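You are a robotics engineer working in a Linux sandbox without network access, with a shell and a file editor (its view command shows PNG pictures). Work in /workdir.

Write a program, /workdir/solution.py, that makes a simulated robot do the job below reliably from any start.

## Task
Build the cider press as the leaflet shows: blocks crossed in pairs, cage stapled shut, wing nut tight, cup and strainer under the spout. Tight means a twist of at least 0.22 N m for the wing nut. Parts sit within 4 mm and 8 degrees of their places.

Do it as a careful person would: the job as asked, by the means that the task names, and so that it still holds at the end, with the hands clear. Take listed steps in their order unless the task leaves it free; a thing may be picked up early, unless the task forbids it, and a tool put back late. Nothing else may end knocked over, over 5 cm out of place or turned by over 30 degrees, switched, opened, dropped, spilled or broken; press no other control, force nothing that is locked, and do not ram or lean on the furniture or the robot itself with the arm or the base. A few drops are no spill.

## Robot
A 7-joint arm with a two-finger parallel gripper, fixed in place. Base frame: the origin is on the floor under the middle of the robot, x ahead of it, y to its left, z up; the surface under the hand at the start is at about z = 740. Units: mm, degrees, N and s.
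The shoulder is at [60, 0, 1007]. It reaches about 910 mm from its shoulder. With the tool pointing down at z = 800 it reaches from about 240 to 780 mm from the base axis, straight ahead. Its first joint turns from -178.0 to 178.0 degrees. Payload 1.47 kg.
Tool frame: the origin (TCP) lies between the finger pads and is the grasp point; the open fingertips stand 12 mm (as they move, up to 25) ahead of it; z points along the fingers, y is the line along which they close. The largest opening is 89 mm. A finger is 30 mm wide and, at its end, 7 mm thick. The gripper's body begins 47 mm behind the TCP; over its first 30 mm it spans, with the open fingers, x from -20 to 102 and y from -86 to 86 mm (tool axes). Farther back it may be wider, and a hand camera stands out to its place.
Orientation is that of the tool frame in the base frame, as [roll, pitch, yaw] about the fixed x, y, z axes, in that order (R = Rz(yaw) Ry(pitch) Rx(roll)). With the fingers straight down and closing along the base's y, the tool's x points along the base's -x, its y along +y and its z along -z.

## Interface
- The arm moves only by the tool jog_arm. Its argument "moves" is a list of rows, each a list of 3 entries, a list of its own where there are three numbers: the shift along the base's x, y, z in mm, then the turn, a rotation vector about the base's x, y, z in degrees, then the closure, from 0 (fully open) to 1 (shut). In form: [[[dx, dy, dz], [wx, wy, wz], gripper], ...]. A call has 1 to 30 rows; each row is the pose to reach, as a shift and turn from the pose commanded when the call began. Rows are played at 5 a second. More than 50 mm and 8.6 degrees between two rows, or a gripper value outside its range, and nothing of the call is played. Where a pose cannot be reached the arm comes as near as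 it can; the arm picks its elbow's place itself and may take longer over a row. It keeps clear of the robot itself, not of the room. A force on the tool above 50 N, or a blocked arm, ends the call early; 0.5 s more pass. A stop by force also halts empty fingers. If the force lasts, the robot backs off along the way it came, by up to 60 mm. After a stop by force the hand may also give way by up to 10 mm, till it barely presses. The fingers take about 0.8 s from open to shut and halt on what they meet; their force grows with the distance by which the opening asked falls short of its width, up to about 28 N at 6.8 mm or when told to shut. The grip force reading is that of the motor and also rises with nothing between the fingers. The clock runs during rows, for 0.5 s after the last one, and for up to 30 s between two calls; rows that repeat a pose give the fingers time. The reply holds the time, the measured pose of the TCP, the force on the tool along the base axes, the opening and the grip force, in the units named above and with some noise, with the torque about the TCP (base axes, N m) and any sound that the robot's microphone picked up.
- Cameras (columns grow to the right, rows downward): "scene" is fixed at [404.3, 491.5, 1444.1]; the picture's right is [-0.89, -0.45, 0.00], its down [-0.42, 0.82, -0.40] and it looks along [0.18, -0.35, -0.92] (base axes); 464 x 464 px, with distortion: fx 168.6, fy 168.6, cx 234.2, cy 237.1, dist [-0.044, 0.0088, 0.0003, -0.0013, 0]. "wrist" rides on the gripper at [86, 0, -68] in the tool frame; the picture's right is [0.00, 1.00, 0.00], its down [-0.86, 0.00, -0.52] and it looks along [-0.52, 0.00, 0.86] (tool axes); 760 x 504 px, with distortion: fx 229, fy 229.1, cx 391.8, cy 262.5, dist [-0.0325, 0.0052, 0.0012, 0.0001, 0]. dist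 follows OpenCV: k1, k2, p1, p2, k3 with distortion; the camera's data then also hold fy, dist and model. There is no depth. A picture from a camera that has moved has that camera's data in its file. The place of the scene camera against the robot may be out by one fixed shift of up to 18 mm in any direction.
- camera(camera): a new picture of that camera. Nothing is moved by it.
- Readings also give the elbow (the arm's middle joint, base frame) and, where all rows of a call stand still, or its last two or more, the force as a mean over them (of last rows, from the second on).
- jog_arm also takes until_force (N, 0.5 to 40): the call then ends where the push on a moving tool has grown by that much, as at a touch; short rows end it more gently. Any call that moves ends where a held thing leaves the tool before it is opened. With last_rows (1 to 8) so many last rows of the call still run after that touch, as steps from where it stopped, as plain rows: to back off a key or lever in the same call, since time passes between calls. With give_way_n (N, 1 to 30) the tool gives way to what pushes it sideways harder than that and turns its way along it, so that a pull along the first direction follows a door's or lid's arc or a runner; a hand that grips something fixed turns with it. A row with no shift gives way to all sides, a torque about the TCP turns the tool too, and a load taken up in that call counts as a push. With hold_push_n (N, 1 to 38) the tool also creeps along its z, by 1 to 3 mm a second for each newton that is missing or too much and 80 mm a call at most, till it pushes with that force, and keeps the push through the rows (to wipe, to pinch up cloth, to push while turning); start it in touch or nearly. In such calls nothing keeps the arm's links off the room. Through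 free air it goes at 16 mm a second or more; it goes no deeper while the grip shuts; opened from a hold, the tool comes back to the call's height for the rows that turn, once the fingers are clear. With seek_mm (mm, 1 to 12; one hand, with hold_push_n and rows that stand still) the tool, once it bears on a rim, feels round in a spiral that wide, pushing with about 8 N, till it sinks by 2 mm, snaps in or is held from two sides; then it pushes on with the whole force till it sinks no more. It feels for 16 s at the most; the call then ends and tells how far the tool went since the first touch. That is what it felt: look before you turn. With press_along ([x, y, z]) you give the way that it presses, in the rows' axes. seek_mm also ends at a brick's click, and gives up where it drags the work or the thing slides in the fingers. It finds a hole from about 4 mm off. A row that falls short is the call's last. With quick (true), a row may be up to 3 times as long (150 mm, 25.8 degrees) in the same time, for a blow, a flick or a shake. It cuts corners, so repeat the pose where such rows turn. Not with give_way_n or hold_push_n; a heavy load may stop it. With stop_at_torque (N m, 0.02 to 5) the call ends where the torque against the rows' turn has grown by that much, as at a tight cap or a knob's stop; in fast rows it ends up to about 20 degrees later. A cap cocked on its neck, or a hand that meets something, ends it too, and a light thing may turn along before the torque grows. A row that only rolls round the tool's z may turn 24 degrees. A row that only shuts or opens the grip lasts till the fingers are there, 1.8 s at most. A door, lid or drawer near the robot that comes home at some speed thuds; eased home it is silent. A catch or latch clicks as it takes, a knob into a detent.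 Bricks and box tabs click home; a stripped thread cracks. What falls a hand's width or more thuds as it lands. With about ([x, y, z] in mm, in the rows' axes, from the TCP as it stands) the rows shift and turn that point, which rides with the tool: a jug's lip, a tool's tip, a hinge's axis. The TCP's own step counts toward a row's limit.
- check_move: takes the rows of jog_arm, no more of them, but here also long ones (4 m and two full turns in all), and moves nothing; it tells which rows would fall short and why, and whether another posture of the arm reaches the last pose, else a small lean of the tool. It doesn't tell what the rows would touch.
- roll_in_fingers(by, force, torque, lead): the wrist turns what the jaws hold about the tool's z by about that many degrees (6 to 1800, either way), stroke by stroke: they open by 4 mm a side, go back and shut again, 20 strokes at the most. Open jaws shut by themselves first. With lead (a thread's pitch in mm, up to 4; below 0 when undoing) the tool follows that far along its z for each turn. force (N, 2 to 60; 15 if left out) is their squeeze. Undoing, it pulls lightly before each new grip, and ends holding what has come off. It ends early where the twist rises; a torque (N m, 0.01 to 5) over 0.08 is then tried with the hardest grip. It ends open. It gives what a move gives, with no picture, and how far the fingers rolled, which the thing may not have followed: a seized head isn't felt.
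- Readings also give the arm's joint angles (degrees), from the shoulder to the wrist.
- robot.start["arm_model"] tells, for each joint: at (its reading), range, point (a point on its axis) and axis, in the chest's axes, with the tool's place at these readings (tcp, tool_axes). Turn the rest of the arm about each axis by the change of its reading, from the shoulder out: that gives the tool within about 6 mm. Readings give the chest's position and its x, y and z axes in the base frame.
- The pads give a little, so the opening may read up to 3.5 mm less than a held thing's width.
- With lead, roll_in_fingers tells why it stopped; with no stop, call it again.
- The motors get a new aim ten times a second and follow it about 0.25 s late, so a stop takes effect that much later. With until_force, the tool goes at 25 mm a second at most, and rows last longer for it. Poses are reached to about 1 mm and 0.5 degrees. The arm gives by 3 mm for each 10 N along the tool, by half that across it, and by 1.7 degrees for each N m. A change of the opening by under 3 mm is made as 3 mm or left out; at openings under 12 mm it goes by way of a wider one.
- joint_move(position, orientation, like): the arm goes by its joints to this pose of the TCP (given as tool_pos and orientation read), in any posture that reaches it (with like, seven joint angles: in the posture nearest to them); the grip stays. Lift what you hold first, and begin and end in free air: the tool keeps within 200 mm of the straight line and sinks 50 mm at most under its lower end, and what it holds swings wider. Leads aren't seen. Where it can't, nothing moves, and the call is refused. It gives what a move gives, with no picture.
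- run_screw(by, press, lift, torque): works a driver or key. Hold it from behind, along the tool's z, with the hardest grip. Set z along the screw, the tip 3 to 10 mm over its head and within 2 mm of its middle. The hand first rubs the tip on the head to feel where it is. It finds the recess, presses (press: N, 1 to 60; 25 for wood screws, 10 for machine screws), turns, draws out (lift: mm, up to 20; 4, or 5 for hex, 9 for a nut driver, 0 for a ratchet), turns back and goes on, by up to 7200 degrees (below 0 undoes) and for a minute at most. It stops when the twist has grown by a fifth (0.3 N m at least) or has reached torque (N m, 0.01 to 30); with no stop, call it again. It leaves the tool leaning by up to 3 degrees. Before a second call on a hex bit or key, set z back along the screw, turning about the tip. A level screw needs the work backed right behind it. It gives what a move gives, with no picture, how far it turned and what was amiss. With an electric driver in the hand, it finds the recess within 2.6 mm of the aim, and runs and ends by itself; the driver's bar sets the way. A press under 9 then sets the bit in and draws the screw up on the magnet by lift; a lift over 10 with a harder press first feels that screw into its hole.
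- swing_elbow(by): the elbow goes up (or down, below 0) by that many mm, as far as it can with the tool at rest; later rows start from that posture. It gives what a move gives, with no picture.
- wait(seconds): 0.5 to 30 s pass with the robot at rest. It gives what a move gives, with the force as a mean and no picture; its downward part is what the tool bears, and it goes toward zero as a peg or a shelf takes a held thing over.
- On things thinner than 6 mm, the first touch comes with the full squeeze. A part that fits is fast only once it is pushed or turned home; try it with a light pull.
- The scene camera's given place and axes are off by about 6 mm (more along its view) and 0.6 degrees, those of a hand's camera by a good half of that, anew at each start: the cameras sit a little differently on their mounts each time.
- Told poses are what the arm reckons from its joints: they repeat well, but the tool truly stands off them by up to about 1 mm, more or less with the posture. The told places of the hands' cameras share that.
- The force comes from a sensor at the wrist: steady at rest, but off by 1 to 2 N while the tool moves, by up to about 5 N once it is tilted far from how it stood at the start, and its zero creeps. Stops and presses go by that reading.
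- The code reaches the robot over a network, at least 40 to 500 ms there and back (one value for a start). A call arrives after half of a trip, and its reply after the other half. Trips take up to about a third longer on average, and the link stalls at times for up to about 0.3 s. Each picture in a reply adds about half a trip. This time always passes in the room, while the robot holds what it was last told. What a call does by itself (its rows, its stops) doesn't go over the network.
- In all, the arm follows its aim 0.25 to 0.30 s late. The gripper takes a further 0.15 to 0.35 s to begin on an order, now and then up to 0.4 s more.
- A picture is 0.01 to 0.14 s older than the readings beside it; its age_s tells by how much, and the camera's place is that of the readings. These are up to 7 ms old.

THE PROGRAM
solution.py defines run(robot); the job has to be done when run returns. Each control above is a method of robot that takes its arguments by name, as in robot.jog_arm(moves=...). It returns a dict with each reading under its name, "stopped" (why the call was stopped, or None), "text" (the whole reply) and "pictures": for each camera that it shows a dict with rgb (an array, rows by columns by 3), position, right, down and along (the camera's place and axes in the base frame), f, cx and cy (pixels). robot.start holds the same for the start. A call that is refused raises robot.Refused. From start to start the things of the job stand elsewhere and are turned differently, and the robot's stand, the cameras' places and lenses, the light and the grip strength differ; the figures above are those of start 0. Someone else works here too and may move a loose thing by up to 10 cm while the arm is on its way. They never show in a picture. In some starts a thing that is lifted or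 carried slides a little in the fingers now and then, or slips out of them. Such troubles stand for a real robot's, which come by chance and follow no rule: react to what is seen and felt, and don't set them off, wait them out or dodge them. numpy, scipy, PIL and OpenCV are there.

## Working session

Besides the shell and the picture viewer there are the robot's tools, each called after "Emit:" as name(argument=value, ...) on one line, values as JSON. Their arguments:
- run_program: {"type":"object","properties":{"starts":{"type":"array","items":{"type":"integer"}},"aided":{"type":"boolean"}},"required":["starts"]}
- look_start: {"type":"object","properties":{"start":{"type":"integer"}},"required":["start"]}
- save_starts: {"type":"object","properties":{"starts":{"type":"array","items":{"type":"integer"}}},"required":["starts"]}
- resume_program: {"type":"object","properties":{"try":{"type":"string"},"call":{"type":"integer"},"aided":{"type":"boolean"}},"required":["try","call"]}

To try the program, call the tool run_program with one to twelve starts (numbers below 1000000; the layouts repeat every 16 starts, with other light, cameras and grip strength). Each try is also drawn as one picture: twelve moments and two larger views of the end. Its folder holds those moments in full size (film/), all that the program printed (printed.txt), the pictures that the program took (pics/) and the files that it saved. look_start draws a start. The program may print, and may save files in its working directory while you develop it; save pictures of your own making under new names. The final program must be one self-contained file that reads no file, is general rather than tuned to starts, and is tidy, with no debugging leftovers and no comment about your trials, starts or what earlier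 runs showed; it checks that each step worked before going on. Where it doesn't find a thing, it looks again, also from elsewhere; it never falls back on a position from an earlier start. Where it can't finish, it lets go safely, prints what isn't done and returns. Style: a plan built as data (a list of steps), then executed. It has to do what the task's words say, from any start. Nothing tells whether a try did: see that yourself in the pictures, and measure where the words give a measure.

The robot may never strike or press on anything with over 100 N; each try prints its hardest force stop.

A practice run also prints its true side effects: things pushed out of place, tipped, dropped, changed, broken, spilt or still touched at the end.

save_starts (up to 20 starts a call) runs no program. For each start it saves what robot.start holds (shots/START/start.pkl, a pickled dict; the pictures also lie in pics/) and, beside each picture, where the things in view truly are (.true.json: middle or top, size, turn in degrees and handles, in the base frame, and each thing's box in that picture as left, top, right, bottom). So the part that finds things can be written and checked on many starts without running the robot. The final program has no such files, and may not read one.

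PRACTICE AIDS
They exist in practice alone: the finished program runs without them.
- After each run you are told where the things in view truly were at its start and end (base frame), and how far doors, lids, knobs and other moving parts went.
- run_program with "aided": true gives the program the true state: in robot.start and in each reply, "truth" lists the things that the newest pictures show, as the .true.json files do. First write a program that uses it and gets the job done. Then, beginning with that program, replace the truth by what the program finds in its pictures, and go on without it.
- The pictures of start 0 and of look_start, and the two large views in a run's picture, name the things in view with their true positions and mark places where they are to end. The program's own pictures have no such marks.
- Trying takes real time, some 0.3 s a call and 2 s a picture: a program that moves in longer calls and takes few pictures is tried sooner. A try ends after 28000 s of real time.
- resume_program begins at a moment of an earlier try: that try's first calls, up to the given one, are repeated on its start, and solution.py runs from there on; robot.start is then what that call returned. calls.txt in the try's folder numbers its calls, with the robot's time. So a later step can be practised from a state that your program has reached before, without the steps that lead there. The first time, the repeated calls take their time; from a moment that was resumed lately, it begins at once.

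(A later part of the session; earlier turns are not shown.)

```bash
cd /workdir && cat src/40_arm.py src/50_plan.py
```

```text
# ------------------------------------------------------------------- the arm

class Setback(Exception):
    """A try went wrong in a way that another try may mend."""


class Slip(Setback):
    """What the fingers held has left them."""


def pose_of(reading):
    pose = shift(*reading["tool_pos"])
    pose[:3, :3] = Rotation.from_euler("xyz", reading["orientation"], degrees=True).as_matrix()
    return pose


class Joints:
    """The arm's kinematics, for many postures at a time."""

    def __init__(self, start):
        model = start["arm_model"]
        chest = shift(*start["chest position"])
        chest[:3, :3] = Rotation.from_matrix(np.array(start["chest axes"], float).T).as_matrix()
        self.at, self.limits = np.array(model["at"], float), np.array(model["range"], float)
        self.points, self.axes = apply(chest, model["point"]), unit(np.array(model["axis"]) @ chest[:3, :3].T)
        self.tool = shift(*model["tcp"])
        self.tool[:3, :3] = Rotation.from_matrix(np.array(model["tool_axes"], float).T).as_matrix()
        self.tool = chest @ self.tool
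        self.shoulder = self.points[0]

    def forward(self, angles):
        """The tool's poses, and a point on and the direction of each joint's axis."""
        chain = np.tile(np.eye(4), (len(angles), 1, 1))
        points, axes = np.zeros((2, len(angles), 7, 3))
        for joint, (point, axis) in enumerate(zip(self.points, self.axes)):
            points[:, joint] = chain[:, :3, :3] @ point + chain[:, :3, 3]
            axes[:, joint] = chain[:, :3, :3] @ axis
            link = np.tile(np.eye(4), (len(angles), 1, 1))
            link[:, :3, :3] = Rotation.from_rotvec(np.outer(angles[:, joint] - self.at[joint], axis),
                                                   degrees=True).as_matrix()
            link[:, :3, 3] = point - link[:, :3, :3] @ point
            chain = chain @ link
        return chain @ self.tool, points, axes

    def solve(self, poses, near=None):
        """Postures for these poses, with the elbow up or near given ones, and which of them reach."""
        poses = np.asarray(poses)
        out = poses[:, :3, 3] - self.shoulder
        heading = np.degrees(np.arctan2(out[:, 1], out[:, 0]))
        angles = np.tile([0.0, 15, 0, 100, 0, 65, 0], (len(poses), 1))
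        angles[:, 0] = heading
        angles[:, 6] = wrap(heading - np.degrees(np.arctan2(-poses[:, 0, 1], poses[:, 1, 1])) - 180)
        if near is not None:
            angles = np.array(near, float)
        low, high = self.limits[:, 0] + 4, self.limits[:, 1] - 4
        low[3], low[6], high[6] = 34.0, -400.0, 400.0
        freedom = np.array([1, 1, 0.04, 1, 1, 1, 1])
        for _ in range(30):
            tools, points, axes = self.forward(angles)
            spin = Rotation.from_matrix(poses[:, :3, :3] @ tools[:, :3, :3].transpose(0, 2, 1)).as_rotvec()
            miss = np.c_[poses[:, :3, 3] - tools[:, :3, 3], 300 * spin]
            if np.abs(miss).max() < 0.05:
                break
            rates = np.concatenate([np.cross(axes, tools[:, None, :3, 3] - points), 300 * axes], 2) * freedom[:, None]
            pull = np.linalg.solve(rates.transpose(0, 2, 1) @ rates + 30 * np.eye(6), miss[..., None])
            step = np.degrees((rates @ pull)[..., 0]) * freedom
            angles = np.clip(angles + step * np.minimum(1, 25 / (np.abs(step).max(1, keepdims=True) + 1e-9)), low, high)
        if near is None:
            angles[:, 6] = wrap(angles[:, 6])
        return angles, (np.abs(miss).max(1) < 0.6) & (np.abs(angles[:, 6]) < self.limits[6, 1] - 10)

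    @staticmethod
    def strain(angles):
        """How awkward postures are: stretched, folded, the elbow far back, the wrist far round or nearly straight."""
        def beyond(value, limit, scale):
            return (np.maximum(value - limit, 0) / scale) ** 2
        return (beyond(-angles[:, 3], -50, 10) + beyond(angles[:, 3], 160, 8) + beyond(np.abs(angles[:, 6]), 110, 40)
                + beyond(np.abs(angles[:, 4]), 35, 30) + beyond(np.abs(angles[:, 2]), 3, 10)
                + beyond(-angles[:, 1], 34, 3) * (angles[:, 0] < -12))

    def links(self, angles):
        """Points along forearm and wrist; the links lie within 55 mm of them."""
        _, points, axes = self.forward(angles)
        elbow, wrist, flange = points[:, 3], points[:, 5], points[:, 6]
        behind = wrist - 200 * axes[:, 4]
        spine = [elbow, (elbow + behind) / 2, *(behind + (wrist - behind) * share for share in (0, 0.25, 0.5, 0.75, 1)),
                 flange - 50 * axes[:, 6], flange - 110 * axes[:, 6]]
        return np.stack(spine, 1)


class Arm:
    """Moves the robot and takes the hand camera's pictures. Its poses are those that agree with the camera's data."""

    def __init__(self, robot):
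        self.robot, self.reading, self.joints = robot, robot.start, Joints(robot.start)
        self.closure, self.aim = 0.0, pose_of(robot.start)
        self.mount = self.told_mount = inverse(self.aim) @ told_camera(robot.start["pictures"]["wrist"])
        self.offset = np.zeros(3)       # from the tool's place as it is read to that by the last picture's data
        self.sightings = []             # the tool's axes and that offset, picture by picture
        self.least_gap = -np.inf        # while the fingers hold something they stay wider than this

    @property
    def pose(self):
        return shift(*self.offset) @ pose_of(self.reading)

    @property
    def gap(self):
        return self.reading["finger_gap"]

    @property
    def twist(self):
        """The torque against a clockwise turn of the tool, seen from above."""
        return self.reading["torque"][2]

    def view_of(self, picture):
        tool = told_camera(picture) @ inverse(self.told_mount)
        self.offset = tool[:3, 3] - self.reading["tool_pos"]
        self.sightings.append((tool[:3, :3], self.offset))
        return View(picture, tool, self.mount, self.gap)

    def look(self):
        return self.view_of(self.robot.camera(camera="wrist")["pictures"]["wrist"])

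    def centre_tool(self, views):
        """Counts the part of the offset that turns with the tool as a part of the camera's place on it."""
        rows = np.vstack([np.c_[axes, np.eye(3)] for axes, _ in self.sightings] + [0.5 * np.eye(6)[2]])
        error = np.linalg.lstsq(rows, np.append([offset for _, offset in self.sightings], 0), rcond=None)[0][:3]
        self.mount, self.told_mount = shift(*error) @ self.mount, shift(*error) @ self.told_mount
        self.offset, self.sightings = self.offset - self.pose[:3, :3] @ error, []
        for view in views:
            view.tool, view.mount = view.tool @ shift(*-error), self.mount

    def rebase(self):
        """Reckons the next moves from where the tool is, not from where it was sent."""
        self.aim = self.pose

    def arrived(self, reading, goal):
        """Takes in the reply to a move, and tells whether the tool is at its goal."""
        self.reading = reading
        there = not reading["stopped"] and apart(goal, self.pose)[0] < 8
        self.aim = goal if there else self.pose
        if self.gap < self.least_gap:
            self.least_gap = -np.inf
            raise Slip("it slipped out of the fingers")
        return there

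    def follow(self, poses, **guards):
        """Plays poses as rows. Tells whether all of them were played."""
        for first in range(0, len(poses), 30):
            batch = poses[first:first + 30]
            rows = [[*(part.tolist() for part in between(self.aim, pose)), self.closure] for pose in batch]
            if not self.arrived(self.robot.jog_arm(moves=rows, **guards), batch[-1]):
                return False
        return True

    def line(self, *goals, step=35.0, settle=1, **guards):
        """Goes straight from goal to goal, in rows of that length, and stays at the last for some rows."""
        poses = [pose for leg in zip((self.aim, *goals), goals) for pose in steps_to(*leg, step, 7.0)]
        return self.follow(poses + poses[-1:] * settle, **guards)

    def roll(self, angle, step, rise=0.0, **guards):
        """Turns the upright tool about itself, in rows of that angle. Tells whether all of them were played."""
        count = int(np.ceil(abs(angle) / step))
        return self.follow([moved(self.aim, rise * share * UP, angle * share * UP)
                            for share in np.arange(1, count + 1) / count], **guards)

    def swing(self, pose, angles=None):
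        """Goes to a pose by the joints. Tells whether it got there."""
        angles = self.joints.solve([pose])[0][0] if angles is None else angles
        orientation = Rotation.from_matrix(pose[:3, :3]).as_euler("xyz", degrees=True)
        try:
            reading = self.robot.joint_move(position=(pose[:3, 3] - self.offset).tolist(),
                                            orientation=orientation.tolist(), like=angles.tolist())
        except self.robot.Refused:
            return False
        return self.arrived(reading, pose)

    def open(self, gap):
        self.least_gap, self.closure = -np.inf, float(np.clip((89.6 - gap) / 90.0, 0, 1))
        self.follow([self.aim] * 2)

    def shut(self, width):
        """Shuts the jaws, and tells whether they hold something of that width."""
        self.closure = 1.0
        self.follow([self.aim] * 3)
        holding = width - 5 < self.gap < width + 4
        self.least_gap = max(self.gap - 6, self.gap / 2) if holding else -np.inf
        return holding


# ------------------------------------------------------------ planning moves

SAFE_HEIGHT = TABLE + SPINDLE_TOP + 65     # what swings across the table keeps above this


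@dataclass(eq=False)
class Place:
    """Where a thing is to go.

    supports: the things that fix the place; find: gives its pose from theirs.
    period: the turn about the vertical that leaves the thing as good as before.
    approach: offsets, in the place's axes, by which the thing comes in; drop: how far above it is let go.
    """
    supports: list
    find: object
    period: float
    approach: tuple = ((0, 0, STANDOFF),)
    drop: float = 0.0
    lying: np.ndarray = field(default_factory=shift)
    most_lean: float = 90.0

    def pose(self, angle):
        return self.find() @ turn(z=angle) @ inverse(self.lying)

    def offsets(self):
        return tuple(self.find()[:3, :3] @ offset for offset in self.approach)

    def way(self, angle, grip):
        """The tool's poses by which it brings a thing here, last the one in which it lets go."""
        return way_to(moved(self.pose(angle) @ grip, self.drop * UP), self.offsets())


@dataclass(eq=False)
class Visit:
    """The tool's way down to a thing or a place, its climb from there to a safe height, and the posture up there."""
    way: list
    angle: float
    cost: float
    climb: list = None
    posture: np.ndarray = None


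@dataclass(eq=False)
class Transfer:
    grip: Grip
    take: Visit
    put: Visit
    place: Place

    @property
    def cost(self):
        return self.grip.cost + self.take.cost + self.put.cost


def angles_of(period):
    return np.arange(0.0, 360.0, period or 30.0)


def way_to(contact, offsets):
    return [moved(contact, offset) for offset in offsets] + [contact]


def empty_handed(way):
    """A way without its shifts along the closing line, so that open jaws keep clear of what lies between them."""
    contact, closing = way[-1], way[-1][:3, 1]
    offsets = [pose[:3, 3] - contact[:3, 3] for pose in way[:-1]]
    return way_to(contact, [offset - closing * (offset @ closing) for offset in offsets])


def ways_to_grip(pose, grip, way_out):
    """The tool comes by the way out of a tight place; else straight down or, if it leans far, along its fingers."""
    contact = spun(pose @ grip.pose, grip.skew, apply(pose, grip.point))
    ways = [way_to(contact, way_out or [STANDOFF * UP])]
    if contact[2, 2] > -0.85 and not way_out:
        ways.append(way_to(contact, [-1.5 * STANDOFF * contact[:3, 2]]))
    return ways


def penalty(room, least, ample):
    return np.inf if room < least else 4 * (max(ample - room, 0) / (ample - least)) ** 2


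class Planner:
    """Chooses grips and ways that the arm can follow without touching anything."""

    def __init__(self, joints, scene, fixed_camera):
        self.joints, self.scene, self.fixed_camera = joints, scene, np.array(fixed_camera, float)
        self.pedestal = Shape().drum(80, -300, 90), shift(*joints.shoulder)

    def hand_cost(self, pose, gap, bodies):
        pads, rest = (apply(pose, points) for points in hand_skin(gap))
        if pads[:, 2].min() < TABLE + 1:
            return np.inf
        return max(penalty(min(clearance(rest, bodies, 12), rest[:, 2].min() - TABLE), 3, 12),
                   penalty(clearance(pads, bodies, 4), 1, 4))

    def arm_cost(self, postures, bodies):
        links = self.joints.links(postures).reshape(-1, 3)
        return (self.joints.strain(postures).max() + penalty(clearance(links, bodies, 90), 60, 90)
                + penalty(np.linalg.norm(links - self.fixed_camera, axis=1).min(), 115, 170))

    def allows(self, way, thing, grip, posture):
        """Whether the arm can follow a way with a thing in its hand, and let go of it there."""
        bodies = self.scene.bodies(thing)
        postures, reached = self.joints.solve(way, [posture] * len(way))
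        costs = [self.hand_cost(pose, grip.release, bodies) for pose in way]
        return reached.all() and self.arm_cost(postures, bodies) + sum(costs) < np.inf

    def climbs(self, near, hang):
        """Ways from a pose up to a safe height: straight up for a part of it, then drawn in toward the shoulder."""
        wrist, rise = near[:3, 3] - WRIST * near[:3, 2] - self.joints.shoulder, max(SAFE_HEIGHT + hang - near[2, 3], 0) * UP
        out, reach = unit(wrist * (1, 1, 0)), np.linalg.norm(wrist[:2])
        radii = sorted({np.clip(reach, *span) for span in ((240, 540), (310, 450), (310, 360))}, reverse=True)
        if reach > 600:     # hardly farther in than keeps the arm's stretch the same
            radii.append(np.sqrt(wrist @ wrist - (wrist + rise)[2] ** 2) - 20)
        for radius in radii:
            for share in (0.25, 0.0, 0.6) if radius != reach else (0.0,):
                yield [near, moved(near, share * rise), moved(near, rise + out * (radius - reach))]

    def complete(self, visit, posture, thing, grip, gap):
        """Gives a visit its start on high and its whole cost; the cost is infinite where it can't be made."""
        bodies = self.scene.bodies(thing) + [self.pedestal]
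        load = apply(inverse(grip.pose), thing.kind.shape.corners)
        contact, near, low = visit.way[-1], visit.way[0], 0.0
        visit.cost = np.inf
        for pose in [near, *steps_to(near, visit.way[1], 20, 90), *visit.way[2:]][::-1]:
            low = max(low, self.hand_cost(pose, gap, bodies))
            if low == np.inf:
                return visit
        for climb in self.climbs(near, max(25.0, contact[2, 3] - apply(contact, load)[:, 2].min())):
            poses = [pose for leg in zip(climb, climb[1:]) for pose in steps_to(*leg, 45, 90)]
            postures, reached = self.joints.solve([contact, near, *poses], [posture] * (len(poses) + 2))
            total, high = low + self.arm_cost(postures, bodies) if reached.all() else np.inf, 0.0
            for pose in poses[:-1]:
                if total + high < visit.cost:
                    high = max(high, self.hand_cost(pose, gap, bodies) - low,
                               penalty(clearance(apply(pose, load), bodies, 15), 3, 15))
            if total + high < visit.cost:
                visit.cost, visit.climb, visit.posture = total + high, climb[1:], postures[-1]
            if visit.cost < low + self.joints.strain(posture[None])[0] + 1:
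                break
        return visit

    def offers(self, grips, angles, ways_of):
        """For each grip the visits whose last pose the arm reaches, with their postures, the easiest first."""
        ways = [(grip, angle, way) for grip in grips for angle in angles for way in ways_of(grip, angle)]
        postures, reached = self.joints.solve([way[-1] for _, _, way in ways])
        strains, offers = self.joints.strain(postures), {grip: [] for grip in grips}
        for index in np.argsort(strains, kind="stable"):
            grip, angle, way = ways[index]
            if reached[index]:
                offers[grip].append((Visit(way, angle, strains[index]), postures[index]))
        return offers

    def best_visit(self, offers, thing, grip, gap):
        best = Visit([], 0.0, np.inf)
        for visit, posture in offers:
            if visit.cost + 0.3 < best.cost:
                best = min(best, self.complete(visit, posture, thing, grip, gap), key=lambda visit: visit.cost)
        return best

    def takes(self, thing, pose, grips, way_out=()):
        """A function that gives a grip's best visit to a thing, and the least that each grip's may cost."""
        offers = self.offers(grips, angles_of(thing.kind.period),
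                             lambda grip, angle: ways_to_grip(pose @ turn(z=angle), grip, way_out))
        return (lru_cache(None)(lambda grip: self.best_visit(offers[grip], thing, grip, grip.opening)),
                {grip: found[0][0].cost if found else np.inf for grip, found in offers.items()})

    def puts(self, thing, place, grips):
        """The same for visits to a place."""
        offers = self.offers(grips, angles_of(place.period), lambda grip, angle: [place.way(angle, grip.pose)])
        for grip, found in offers.items():
            if found and -found[0][0].way[-1][2, 2] < np.cos(np.radians(place.most_lean)):
                found.clear()
        return (lru_cache(None)(lambda grip: self.best_visit(offers[grip], thing, grip, grip.release)),
                {grip: found[0][0].cost if found else np.inf for grip, found in offers.items()})

    @staticmethod
    def cheapest(takes, puts, place, limit=np.inf):
        """The cheapest transfer by one grip, or None if there is none under the limit."""
        (take, take_least), (put, put_least), best = takes, puts, None
        least = {grip: grip.cost + take_least[grip] + put_least[grip] for grip in take_least if grip in put_least}
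        for grip in sorted(least, key=least.get):
            if least[grip] >= limit:
                break
            if grip.cost + take_least[grip] + put(grip).cost < limit:
                transfer = Transfer(grip, take(grip), put(grip), place)
                if transfer.cost < limit:
                    best, limit = transfer, transfer.cost
        return best

    def free_spots(self, thing):
        """The roomiest spots within easy reach, amid the things on the table."""
        bodies, shape = self.scene.bodies(thing), thing.kind.shape
        spots = np.vstack([arc(radius, count=73) for radius in (380, 450, 520, 590)]) + self.joints.shoulder[:2]
        spots = at_height(spots, TABLE)
        spots = spots[self.scene.on_table(spots, 110)]
        room = np.array([clearance(spot + np.outer((5, 50, 100), UP), bodies, 160) for spot in spots])
        merit = room - np.linalg.norm(spots - thing.pose[:3, 3], axis=1) / 10
        chosen = []
        for index in np.argsort(-merit):
            if room[index] > np.linalg.norm(shape.half[:2]) + 15 and all(
                    np.linalg.norm(spots[index] - spot) > 90 for spot in chosen):
                chosen.append(spots[index])
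        return chosen[:4]

    def transfer(self, thing, places):
        """The next transfer that brings a thing toward one of these places: straight there, or to a better spot."""
        kind = thing.kind
        grips = [grip for grip in kind.grips if grip not in thing.failed]
        takes = self.takes(thing, thing.pose, grips, thing.way_out)
        puts = {place: self.puts(thing, place, [grip for grip in kind.grips if not grip.skew]) for place in places}

        def onward(takes, limit):
            found = (self.cheapest(takes, puts[place], place, limit) for place in places)
            return min(filter(None, found), key=lambda transfer: transfer.cost, default=None)

        best = onward(takes, np.inf)
        limit = best.cost - 7 if best else np.inf
        first_grips = first_few(grips, lambda grip: grip.cost + takes[1][grip], lambda grip: takes[0](grip).cost, limit)
        from_above = [grip for grip in kind.grips if not grip.skew and grip.pose[2, 2] < -0.5]
        last_grips = [grip for put, least in puts.values() for grip in
                      first_few(from_above, lambda grip: grip.cost + least[grip], lambda grip: put(grip).cost, limit)]
        for spot in self.free_spots(thing) if first_grips and last_grips else []:
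            for angle in np.arange(0, kind.period or 1, 30):
                pose = shift(*spot) @ turn(z=angle) @ shift(*-kind.shape.middle[:2])
                second = onward(self.takes(thing, pose, last_grips), limit)
                place = Place([], lambda pose=pose: pose, kind.period)
                first = second and self.cheapest(takes, self.puts(thing, place, first_grips), place, limit - second.cost)
                if first:
                    best, limit = first, first.cost + second.cost
        return best

    def set_down(self, thing, grip):
        """A transfer of what is in the hand to a free spot: level if that can be, else as it hangs from an upright tool."""
        hanging = tool_down(0) @ inverse(grip.pose)
        hanging[:3, 3] = 0, 0, -(thing.kind.shape.corners @ hanging[2, :3]).min()
        for lying in (shift(*-thing.kind.shape.middle[:2]), hanging):
            for spot in self.free_spots(thing):
                place = Place([], lambda spot=spot: shift(*spot), 0, lying=inverse(lying))
                visit = self.puts(thing, place, [grip])[0](grip)
                if visit.cost < np.inf:
                    return Transfer(grip, visit, visit, place)
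        return None


def first_few(grips, least, cost, limit, count=5):
    """The first few grips, by their least cost, whose whole cost is under a limit."""
    grips = [grip for grip in sorted(grips, key=least) if least(grip) < limit]
    return list(islice((grip for grip in grips if grip.cost + cost(grip) < min(limit, least(grip) + 6)), count))
```

```bash
cd /workdir && cat src/55_steps.py src/60_build.py
```

```text
# ------------------------------------------------------------------ the plan

@dataclass(eq=False)
class Step:
    """One part and its place in the press's frame. Offsets of the approach are in the part's own axes."""
    name: str
    kind: Kind
    pose: np.ndarray
    period: float
    approach: tuple = ()
    action: str = "install"


def over_spindle(height):
    return ((0, 0, SPINDLE_TOP + 14 - height),)


PLAN = [
    Step("look round", PRESS, shift(), 360, action="prepare"),
    Step("drain disc", DISC, shift(z=FLOOR), 0, over_spindle(FLOOR)),
    *(Step(f"half-moon board {number}", MOON, turn(z=angle) @ shift(0.5, 0, FLOOR + 10), 360, ((4, 0, 35), (4, 0, 3)))
      for number, angle in ((1, 180), (2, 0))),
    *(Step(f"block {2 * layer + number}", BLOCK, turn(z=90 * layer) @ shift(0, y, FLOOR + 36 + 20 * layer), 180, ((0, 0, 28),))
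      for layer in range(3) for number, y in ((1, 28), (2, -28))),
    *(Step(f"cage half {number}", CAGE, turn(z=angle) @ shift(z=FLOOR), 360, ((5, 0, 110), (5, 0, 3), (0, 0, 3)))
      for number, angle in ((1, 180), (2, 0))),
    *(Step(f"staple {number}", STAPLE, shift(0, y, FLOOR + LUG_TOP), 180, ((0, 0, LEG + 12),))
      for number, y in ((1, LUG_Y), (2, -LUG_Y))),
    Step("pressure plate", PLATE, shift(z=FLOOR + 96), 0, over_spindle(FLOOR + 96)),
    Step("washer", WASHER, shift(z=FLOOR + 114), 0, over_spindle(FLOOR + 114)),
    Step("wing nut", NUT, shift(z=NUT_START), 0, over_spindle(NUT_START)),
    Step("wing nut tight", NUT, shift(z=NUT_SEAT), 0, action="tighten"),
    Step("cup", CUP, shift(CUP_X, 0, BOARD), 360, ((32, 0, 40), (32, 0, 12), (2, 0, 12), (2, 0, 2))),
    Step("strainer", STRAINER, shift(CUP_X, 0, BOARD + 47), 0, ((32, 0, 30), (32, 0, 12), (0, 0, 12))),
]


# ------------------------------------------------------------- doing the job

SEEN = 0.4          # the least support at which a close view bears a thing out
TIGHT = 0.4         # N m
MOST_TRIES = 14     # transfers and setbacks in one step
NUDGES = ((0, 0), (0, 0), (2, 0), (-2, 0), (0, 1.6), (0, -1.6), (4, 0), (-4, 0))    # across and along the closing line


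def error_of(thing, goal):
    """How far, and by what angle, a thing is off its goal; a round thing may be turned any way."""
    by = thing.middle - apply(goal, thing.kind.shape.middle)
    spin = between(goal, thing.pose)[1]
    if thing.kind is NUT:       # it may meet the thread a little higher or lower
        by[2] /= 2
    return np.linalg.norm(by), np.linalg.norm(spin if thing.kind.period else spin[:2])


class Builder:
    def __init__(self, robot):
        self.arm, self.scene = Arm(robot), Scene()
        self.planner = Planner(self.arm.joints, self.scene, robot.start["pictures"]["scene"]["position"])
        self.first_view = self.arm.view_of(robot.start["pictures"]["wrist"])
        self.trail = []                     # the poses by which the tool came down from a safe height
        self.asides = cycle((0, -15, 15, -7, 7, -22, 22))
        self.press = self.just_put = None
        self.load = None                    # the thing in the hand
        self.anchor = self.grip = None      # how it has been held since it last slid, and what the last look made of that

    # getting about

    def over(self, heading, radius, lean):
        """A pose at a safe height, by its heading and distance from the shoulder, with the camera outward."""
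        return (shift(*self.arm.joints.shoulder[:2]) @ turn(z=heading) @ shift(radius, 0, SAFE_HEIGHT + 35)
                @ tool_down(0, lean))

    def heading_of(self, point):
        x, y = (point - self.arm.joints.shoulder)[:2]
        return np.degrees(np.arctan2(y, x)), np.hypot(x, y)

    def travel(self, pose, posture=None):
        """Swings from one pose at a safe height to another, if need be by way of poses in easier reach."""
        if self.arm.swing(pose, posture):
            return
        for end in (self.arm.pose, pose):
            self.arm.swing(moved(self.over(self.heading_of(end[:3, 3])[0], 400, 0), 70 * UP))
            if self.arm.swing(pose, posture):
                return
        heading, radius = self.heading_of(pose[:3, 3] - WRIST * pose[:3, 2])
        halt = moved(pose, apply(turn(z=heading), (400 - radius, 0, 20)))
        if not (self.arm.swing(halt) and self.arm.line(pose)):
            raise Setback("the arm finds no way there")

    def descend(self, poses):
        """Goes down by these poses; the last 70 mm slowly, and no farther than to a touch."""
        self.trail = [self.arm.aim, *poses]
        path = [pose for leg in zip(self.trail, poses) for pose in steps_to(*leg, 5, 1)]
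        fast, slow = path[:-14][::-7][::-1], path[-14:] + path[-1:]
        if not (self.arm.follow(fast) and self.arm.follow(slow, until_force=10)):
            raise Setback("the arm was held up on its way down")

    def withdraw(self):
        """Goes back up the way that the tool came."""
        if self.trail:
            top, *lower = self.trail
            above = [pose for pose in lower[::-1] if pose[2, 3] > self.arm.pose[2, 3] + 1]
            if not self.arm.line(*above, top, settle=0):
                self.arm.line(moved(self.arm.pose, 30 * UP), top, step=15, settle=0)
            self.trail = []

    # looking

    def look_from(self, poses):
        views = []
        for pose in poses:
            with suppress(Setback):
                self.travel(pose)
                views.append(self.arm.look())
        return views

    def round_press(self, angles):
        """Poses from which the camera faces the tray, by the tool's heading and lean."""
        tray, heading = apply(self.press.pose, FLOOR * UP), self.heading_of(self.press.pose[:3, 3])[0]
        return [shift(*tray) @ tool_down(heading + yaw, lean) @ shift(10, 0, -250) for yaw, lean in angles]

    def find_press(self):
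        """Finds the press, and with its help where the camera truly sits on the hand."""
        self.scene.things.clear()
        views = [self.first_view]
        for heading in (0, 45, -45, 90, -90, None):
            self.scene.search(views[-1:], shift(400, 0, TABLE), (400, 650), [PRESS])
            if self.scene.things or heading is None:
                break
            views += self.look_from([self.over(heading, 400, -12)])
        if not self.scene.things:
            raise Setback("the press is nowhere to be seen")
        self.press = press = self.scene.things[0]
        views = self.look_from(self.round_press(((0, -22), (100, 20), (100, -22), (0, 15), (-100, -22), (-100, 20))))
        if len(views) < 3:
            raise Setback("the arm finds no way round the press")
        self.arm.centre_tool(views)
        pose, mount, support = calibrate(PRESS.shape, level(moved(press.pose, (TABLE - press.pose[2, 3]) * UP)), views)
        if support < 0.5:
            raise Setback("the press isn't seen clearly")
        press.pose, press.built, self.arm.mount = pose, True, mount
        self.scene.frame = level(moved(pose, (TABLE - pose[2, 3]) * UP))
        self.scene.things.append(Thing(WALL, self.scene.frame, built=True))

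    def survey(self):
        """Looks over the whole table for the things whose places aren't known, each time from elsewhere."""
        ahead = yaw_of(self.press.pose) + 90 + next(self.asides)
        views = self.look_from([self.over(ahead + side, 500, -28) for side in (-60, -30, 0, 30, 60)]
                               + [self.over(ahead + side, 340, -8) for side in (55, 0, -55)])
        self.scene.search(views, self.scene.frame @ shift(*TABLE_TOP.mean(0)), np.ptp(TABLE_TOP, axis=0) / 2 + 40)

    def prepare(self, step):
        self.find_press()
        for _ in range(3):
            if any(len(self.scene.of(kind)) < kind.count for kind in KINDS):
                self.survey()
        for leaflet in self.scene.of(LEAFLET):
            leaflet.built = True
        return True

    def find_again(self, thing):
        """Makes sure where a thing and its neighbours are now; looks from elsewhere if it has gone."""
        for aside, nearer in ((0, 70), (18, 0), (-18, 140)):
            heading, radius = self.heading_of(thing.middle)
            pose = self.over(heading + aside, np.clip(radius - nearer, 340, 540), np.interp(radius, (200, 850), (-4, -26)))
            for view in self.look_from([pose]):
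                self.scene.update(view, thing.middle)
                if thing.sure and self.scene.best_views(thing.kind, thing.pose, [view], thing):
                    return
        if not thing.sure:
            self.survey()
        if not thing.sure:
            raise Setback(f"the {thing.kind.name} isn't to be found")

    def refit(self, thing, view, leeway):
        """Fits a thing, which may have been shifted and turned, to a close view. Tells whether the view bears it out."""
        pose, support = locate(thing.kind.shape, thing.pose, view, leeway, self.scene.bodies(thing), thing.kind.period)
        if support > SEEN:
            thing.pose = pose
        return support > SEEN

    def refit_supports(self, place, view):
        """Brings up to date the things that fix a place."""
        for support in place.supports:
            leeway = (1, 1, 0.5, 0.05, 0.05, 0.2) if support is self.press else (3, 3, 0.7, 0.3, 0.3, 3)
            pose, share = fit(support.kind.shape, support.pose, [view], leeway, self.scene.bodies(support))
            support.pose = pose if share > 0.45 else support.pose

    def refit_load(self, view):
        """Finds how the thing sits in the hand now."""
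        thing, anchor = self.load, self.anchor
        thing.pose, slid = locate_held(thing.kind.shape, view.tool @ inverse(anchor.pose), anchor.point, view,
                                       self.scene.bodies(thing))
        self.grip = replace(anchor, pose=inverse(thing.pose) @ view.tool)
        if slid:
            self.anchor = self.grip

    def refit_released(self, thing, goal, view, may_catch):
        """Fits a thing that has been let go: as it would settle at its goal or, if it may have caught, as it was held."""
        shape, others = thing.kind.shape, self.scene.bodies(thing)
        by, spin = between(goal @ shift(*shape.middle), thing.pose @ shift(*shape.middle))
        settled = spun(moved(goal, by * (1, 1, 0)), spin[2], apply(goal, shape.middle) + by)
        pose, support = locate(shape, settled, view, (3, 3, 0.5, 0.3, 0.3, 4), others, thing.kind.period)
        if may_catch and support < 0.72:
            caught, merit = locate(shape, thing.pose, view, (3, 3, 3, 4, 4, 4), others, thing.kind.period)
            pose, support = (caught, merit) if merit > support + 0.12 else (pose, support)
        thing.pose, thing.sure = pose if support > SEEN else settled, support > SEEN

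    # carrying

    def grasp(self, thing, grip, way):
        """Goes in along a way, takes hold of a thing and brings it back out."""
        self.arm.rebase()
        inward = empty_handed(way)
        self.arm.line(*inward, step=5, until_force=8)
        if apart(self.arm.pose, way[-1])[0] > 3:
            self.arm.line(inward[0], step=12, settle=0)
            raise Setback("the fingers met something")
        if not self.arm.shut(grip.width):
            self.arm.open(grip.opening if not thing.way_out else grip.release)
            self.arm.line(*inward[-2::-1], step=12, settle=0)
            raise Setback(f"the grip on the {thing.kind.name} failed")
        self.load, self.anchor, self.grip = thing, grip, grip
        self.arm.line(*way[-2::-1], step=12, settle=0)

    def take(self, thing, transfer):
        grip, visit, expected = transfer.grip, transfer.take, thing.pose
        self.arm.open(grip.opening)
        self.travel(visit.climb[-1], visit.posture)
        thing.failed += (grip,)
        self.descend([visit.climb[0], visit.way[0]])
        thing.sure = self.refit(thing, self.arm.look(), (4, 4, 6 if thing.kind is WASHER else 1, 0.5, 0.5, 4))
        distance, angle = error_of(thing, expected)
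        if not thing.sure or distance > 7 or angle > 10:
            thing.failed = thing.failed[:-1] if thing.sure else thing.failed
            raise Setback(f"the {thing.kind.name} isn't where it was seen")
        correction = thing.pose @ inverse(expected)
        self.grasp(thing, grip, [moved(pose, *between(visit.way[-1], correction @ visit.way[-1])) for pose in visit.way])
        thing.failed = ()
        self.withdraw()

    def way_in(self, transfer):
        """The way to a transfer's place for the thing as it now sits in the hand."""
        way = transfer.place.way(transfer.put.angle, self.grip.pose)
        distance, angle = apart(transfer.grip.pose, self.grip.pose)
        if (distance > 4 or angle > 5) and not self.planner.allows(way, self.load, self.grip, transfer.put.posture):
            raise Setback(f"the {self.load.kind.name} has slid too far in the fingers")
        return way

    def lower(self, transfer):
        """Lowers the load into its place. Where it meets something on the way, lifts it and looks again."""
        for across, along in NUDGES:
            view = self.arm.look()
            self.refit_load(view)
            self.refit_supports(transfer.place, view)
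            closing = view.tool[:3, 1]
            way = [moved(pose, along * closing + across * np.cross(closing, UP)) for pose in self.way_in(transfer)]
            self.arm.rebase()
            self.arm.line(way[0], step=5)
            self.arm.line(*way[1:], step=5, until_force=8)
            if apart(self.arm.pose, way[-1])[0] < (6 if self.load.kind is NUT else 2.8):
                return way
            self.arm.line(*(pose for pose in way[::-1] if pose[2, 3] > self.arm.pose[2, 3] - 1), step=10, settle=2)
        raise Setback(f"the {self.load.kind.name} doesn't go into its place")

    def let_go(self, transfer, way):
        """Opens the jaws, backs out and looks where the thing has come to rest."""
        thing, grip, place = self.load, self.grip, transfer.place
        thing.pose = moved(self.arm.pose @ inverse(grip.pose), -place.drop * UP)
        thing.way_out = tuple(offset + place.drop * UP for offset in place.offsets()) if place.supports else ()
        self.just_put, self.load, self.grip = thing, None, None
        self.arm.open(grip.release)
        self.arm.line(*empty_handed(way[:-1] + [self.arm.aim])[-2::-1], step=15, settle=2)
        view = self.arm.look()
        self.refit_released(thing, place.pose(transfer.put.angle), view, bool(place.supports))
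        if not thing.sure:
            raise Setback(f"the {thing.kind.name} isn't where it was put")
        self.refit_supports(place, view)

    def put(self, transfer, exact):
        """Puts the load in a transfer's place; if that has to be exact, sets it right while it is a little off."""
        thing, visit, place = self.load, transfer.put, transfer.place
        self.travel(visit.climb[-1], visit.posture)
        self.refit_load(self.arm.look())
        near = self.way_in(transfer)[0]
        self.descend([moved(visit.climb[0], *between(visit.way[0], near)), near])
        for most_distance, most_angle in ((2.2, 5), (2.8, 6), (3.4, 7)):
            self.let_go(transfer, self.lower(transfer))
            distance, angle = error_of(thing, place.pose(visit.angle))
            if not exact or (distance < most_distance and angle < most_angle):
                return self.withdraw()
            if distance > 12 or angle > 15:
                break
            self.grasp(thing, transfer.grip, way_to(thing.pose @ transfer.grip.pose, place.offsets()))
        raise Setback(f"the {thing.kind.name} is off its place")

    def recover(self):
        """Gets back to a safe height with an empty hand."""
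        try:
            self.withdraw()
            transfer = self.load and self.planner.set_down(self.load, self.grip)
            if transfer:
                self.put(transfer, exact=False)
        except Slip:
            self.note_fall()
        except Setback as setback:
            print(setback)
        self.withdraw()

    def let_down(self):
        """The last resort with a load that has nowhere to go: lowers it till it touches, and lets go."""
        top = self.arm.pose
        with suppress(Slip):
            self.arm.line(moved(top, (TABLE - top[2, 3]) * UP), step=5, until_force=6)
        self.arm.open(self.grip.release)
        self.arm.line(top)

    def note_fall(self):
        """The load is to be looked for on the table under the hand."""
        thing, self.load, self.grip = self.load, None, None
        thing.pose, thing.sure, thing.way_out = shift(*self.arm.pose[:2, 3], TABLE), False, ()

    # the steps

    def place_of(self, step):
        if step.kind is STAPLE:
            halves = [half for half in self.scene.of(CAGE) if half.built]

            def between_lugs():
                nominal = self.press.pose @ step.pose
                lugs = np.vstack([apply(half.pose, LUGS) for half in halves])
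                a, b = lugs[np.argsort(np.linalg.norm(lugs - nominal[:3, 3], axis=1))[:2]]
                x, y, _ = (b - a) @ nominal[:3, :3]
                return shift(*(a + b) / 2) @ turn(z=yaw_of(nominal) + np.degrees(np.arctan(y / x)))
            return Place(halves, between_lugs, step.period, step.approach, lying=LYING)
        if step.kind is STRAINER:
            cup = self.scene.of(CUP)[0]
            return Place([cup], lambda: shift(*cup.pose[:3, 3] + 47 * UP) @ turn(z=yaw_of(self.press.pose)), 0, step.approach)
        return Place([self.press], lambda: self.press.pose @ step.pose, step.period, step.approach,
                     most_lean=15 if step.kind is NUT else 90)

    def holes_of_rest(self):
        """The places in which a staple stands upright, to be taken anew from above."""
        rest = self.choose(REST)
        self.find_again(rest)
        return [Place([rest], lambda x=x: level(rest.pose) @ shift(x, 0, REST_TOP) @ turn(z=90), 180,
                      ((0, 0, LEG - 2),), 14, LYING, 58) for x in (24, -24)]

    def choose(self, kind):
        """The loose thing of a kind to go for: one that has been set down near its place, else the handiest."""
        if all(thing.built for thing in self.scene.of(kind)):
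            self.survey()
        loose = [thing for thing in self.scene.of(kind) if not thing.built]
        if not loose:
            raise Setback(f"no {kind.name} is to be found")
        return min(loose, key=lambda thing: (not thing.way_out, thing.setbacks // 3,
                                             abs(self.heading_of(thing.middle)[1] - 480)))

    def install(self, step):
        """Makes one transfer toward a part's place. Tells whether the part is now there."""
        thing, goal = self.choose(step.kind), self.place_of(step)
        try:
            lying = step.kind is STAPLE and thing.pose[2, 2] > 0.7
            places = self.holes_of_rest() if lying else [goal]
            if thing is not self.just_put:
                self.find_again(thing)
            self.just_put = None
            transfer = self.planner.transfer(thing, places)
            if not transfer:
                thing.failed = ()
                raise Setback(f"there is no safe grip on the {thing.kind.name}")
            self.take(thing, transfer)
            self.put(transfer, exact=transfer.place is goal)
        except Setback:
            thing.setbacks += 1
            raise
        thing.built = transfer.place is goal
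        return thing.built

    def hub_grip(self, nut, heading):
        """The upright tool's pose on the nut's hub, across its wings, from which a clockwise stroke can start."""
        yaw = heading - 45 + (yaw_of(nut.pose) - heading + 45) % 180
        return shift(*self.press.pose[:2, 3], nut.pose[2, 3]) @ turn(z=yaw) @ NUT.grips[0].pose

    def tighten(self, step):
        """Turns the nut down by half turns, and then by small steps until the twist is enough."""
        nut, heading = self.scene.of(NUT)[0], self.heading_of(self.press.pose[:3, 3])[0]
        seat, idle = apply(self.press.pose, step.pose[:3, 3])[2], []
        self.arm.open(76)
        start = self.hub_grip(nut, heading)
        self.travel(moved(start, (SAFE_HEIGHT + 25 - start[2, 3]) * UP))
        self.descend([moved(start, 30 * UP)])
        for _ in range(20):
            if not self.refit(nut, self.arm.look(), (1, 1, 3, 2, 2, 4)):
                raise Setback("the wing nut isn't seen on the spindle")
            start, left = self.hub_grip(nut, heading), nut.pose[2, 3] - seat
            self.arm.rebase()
            self.arm.roll(wrap(yaw_of(start) - heading) - wrap(yaw_of(self.arm.aim) - heading), 22)
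            self.arm.line(start, step=5, until_force=10)
            idle.append(self.arm.twist)
            if not self.arm.shut(NUT.grips[0].width):
                self.arm.open(76)
                raise Setback("the grip on the wing nut failed")
            self.arm.least_gap = -np.inf
            stroke = wrap(yaw_of(start) - heading) + 95
            free = self.arm.roll(-stroke, 22 if left > 3 else 10, -PITCH * stroke / 360, stop_at_torque=0.15)
            tight = not free and self.wring(np.mean(idle))
            nut.pose = level(self.arm.pose @ inverse(NUT.grips[0].pose))
            self.arm.open(76)
            if tight:
                self.refit(nut, self.arm.look(), (1, 1, 3, 2, 2, 4))
                self.withdraw()
                print(f"the wing nut is tight, {nut.pose[2, 3] - seat:.1f} mm from the height that the leaflet gives it")
                return True
        raise Setback("the wing nut doesn't come tight")

    def wring(self, idle):
        """Turns on by small steps, through the hub's slip in the jaws, and tells whether the twist has come to be enough."""
        for _ in range(18):
            self.arm.roll(-3.5, 2)
            if self.arm.twist - idle > TIGHT:
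                return True
        return False

    def do(self, step):
        """Carries a step out, and mends what goes wrong on the way. Tells whether it is done."""
        for _ in range(MOST_TRIES):
            try:
                if not self.load and getattr(self, step.action)(step):
                    return True
            except Setback as setback:
                print(f"{step.name}: {setback}")
                if isinstance(setback, Slip):
                    self.note_fall()
            self.recover()
        return False


def run(robot):
    builder = Builder(robot)
    for number, step in enumerate(PLAN):
        if not builder.do(step):
            if builder.load:
                builder.let_down()
            print("not done:", ", ".join(step.name for step in PLAN[number:]))
            return
    print("the cider press is built")
```

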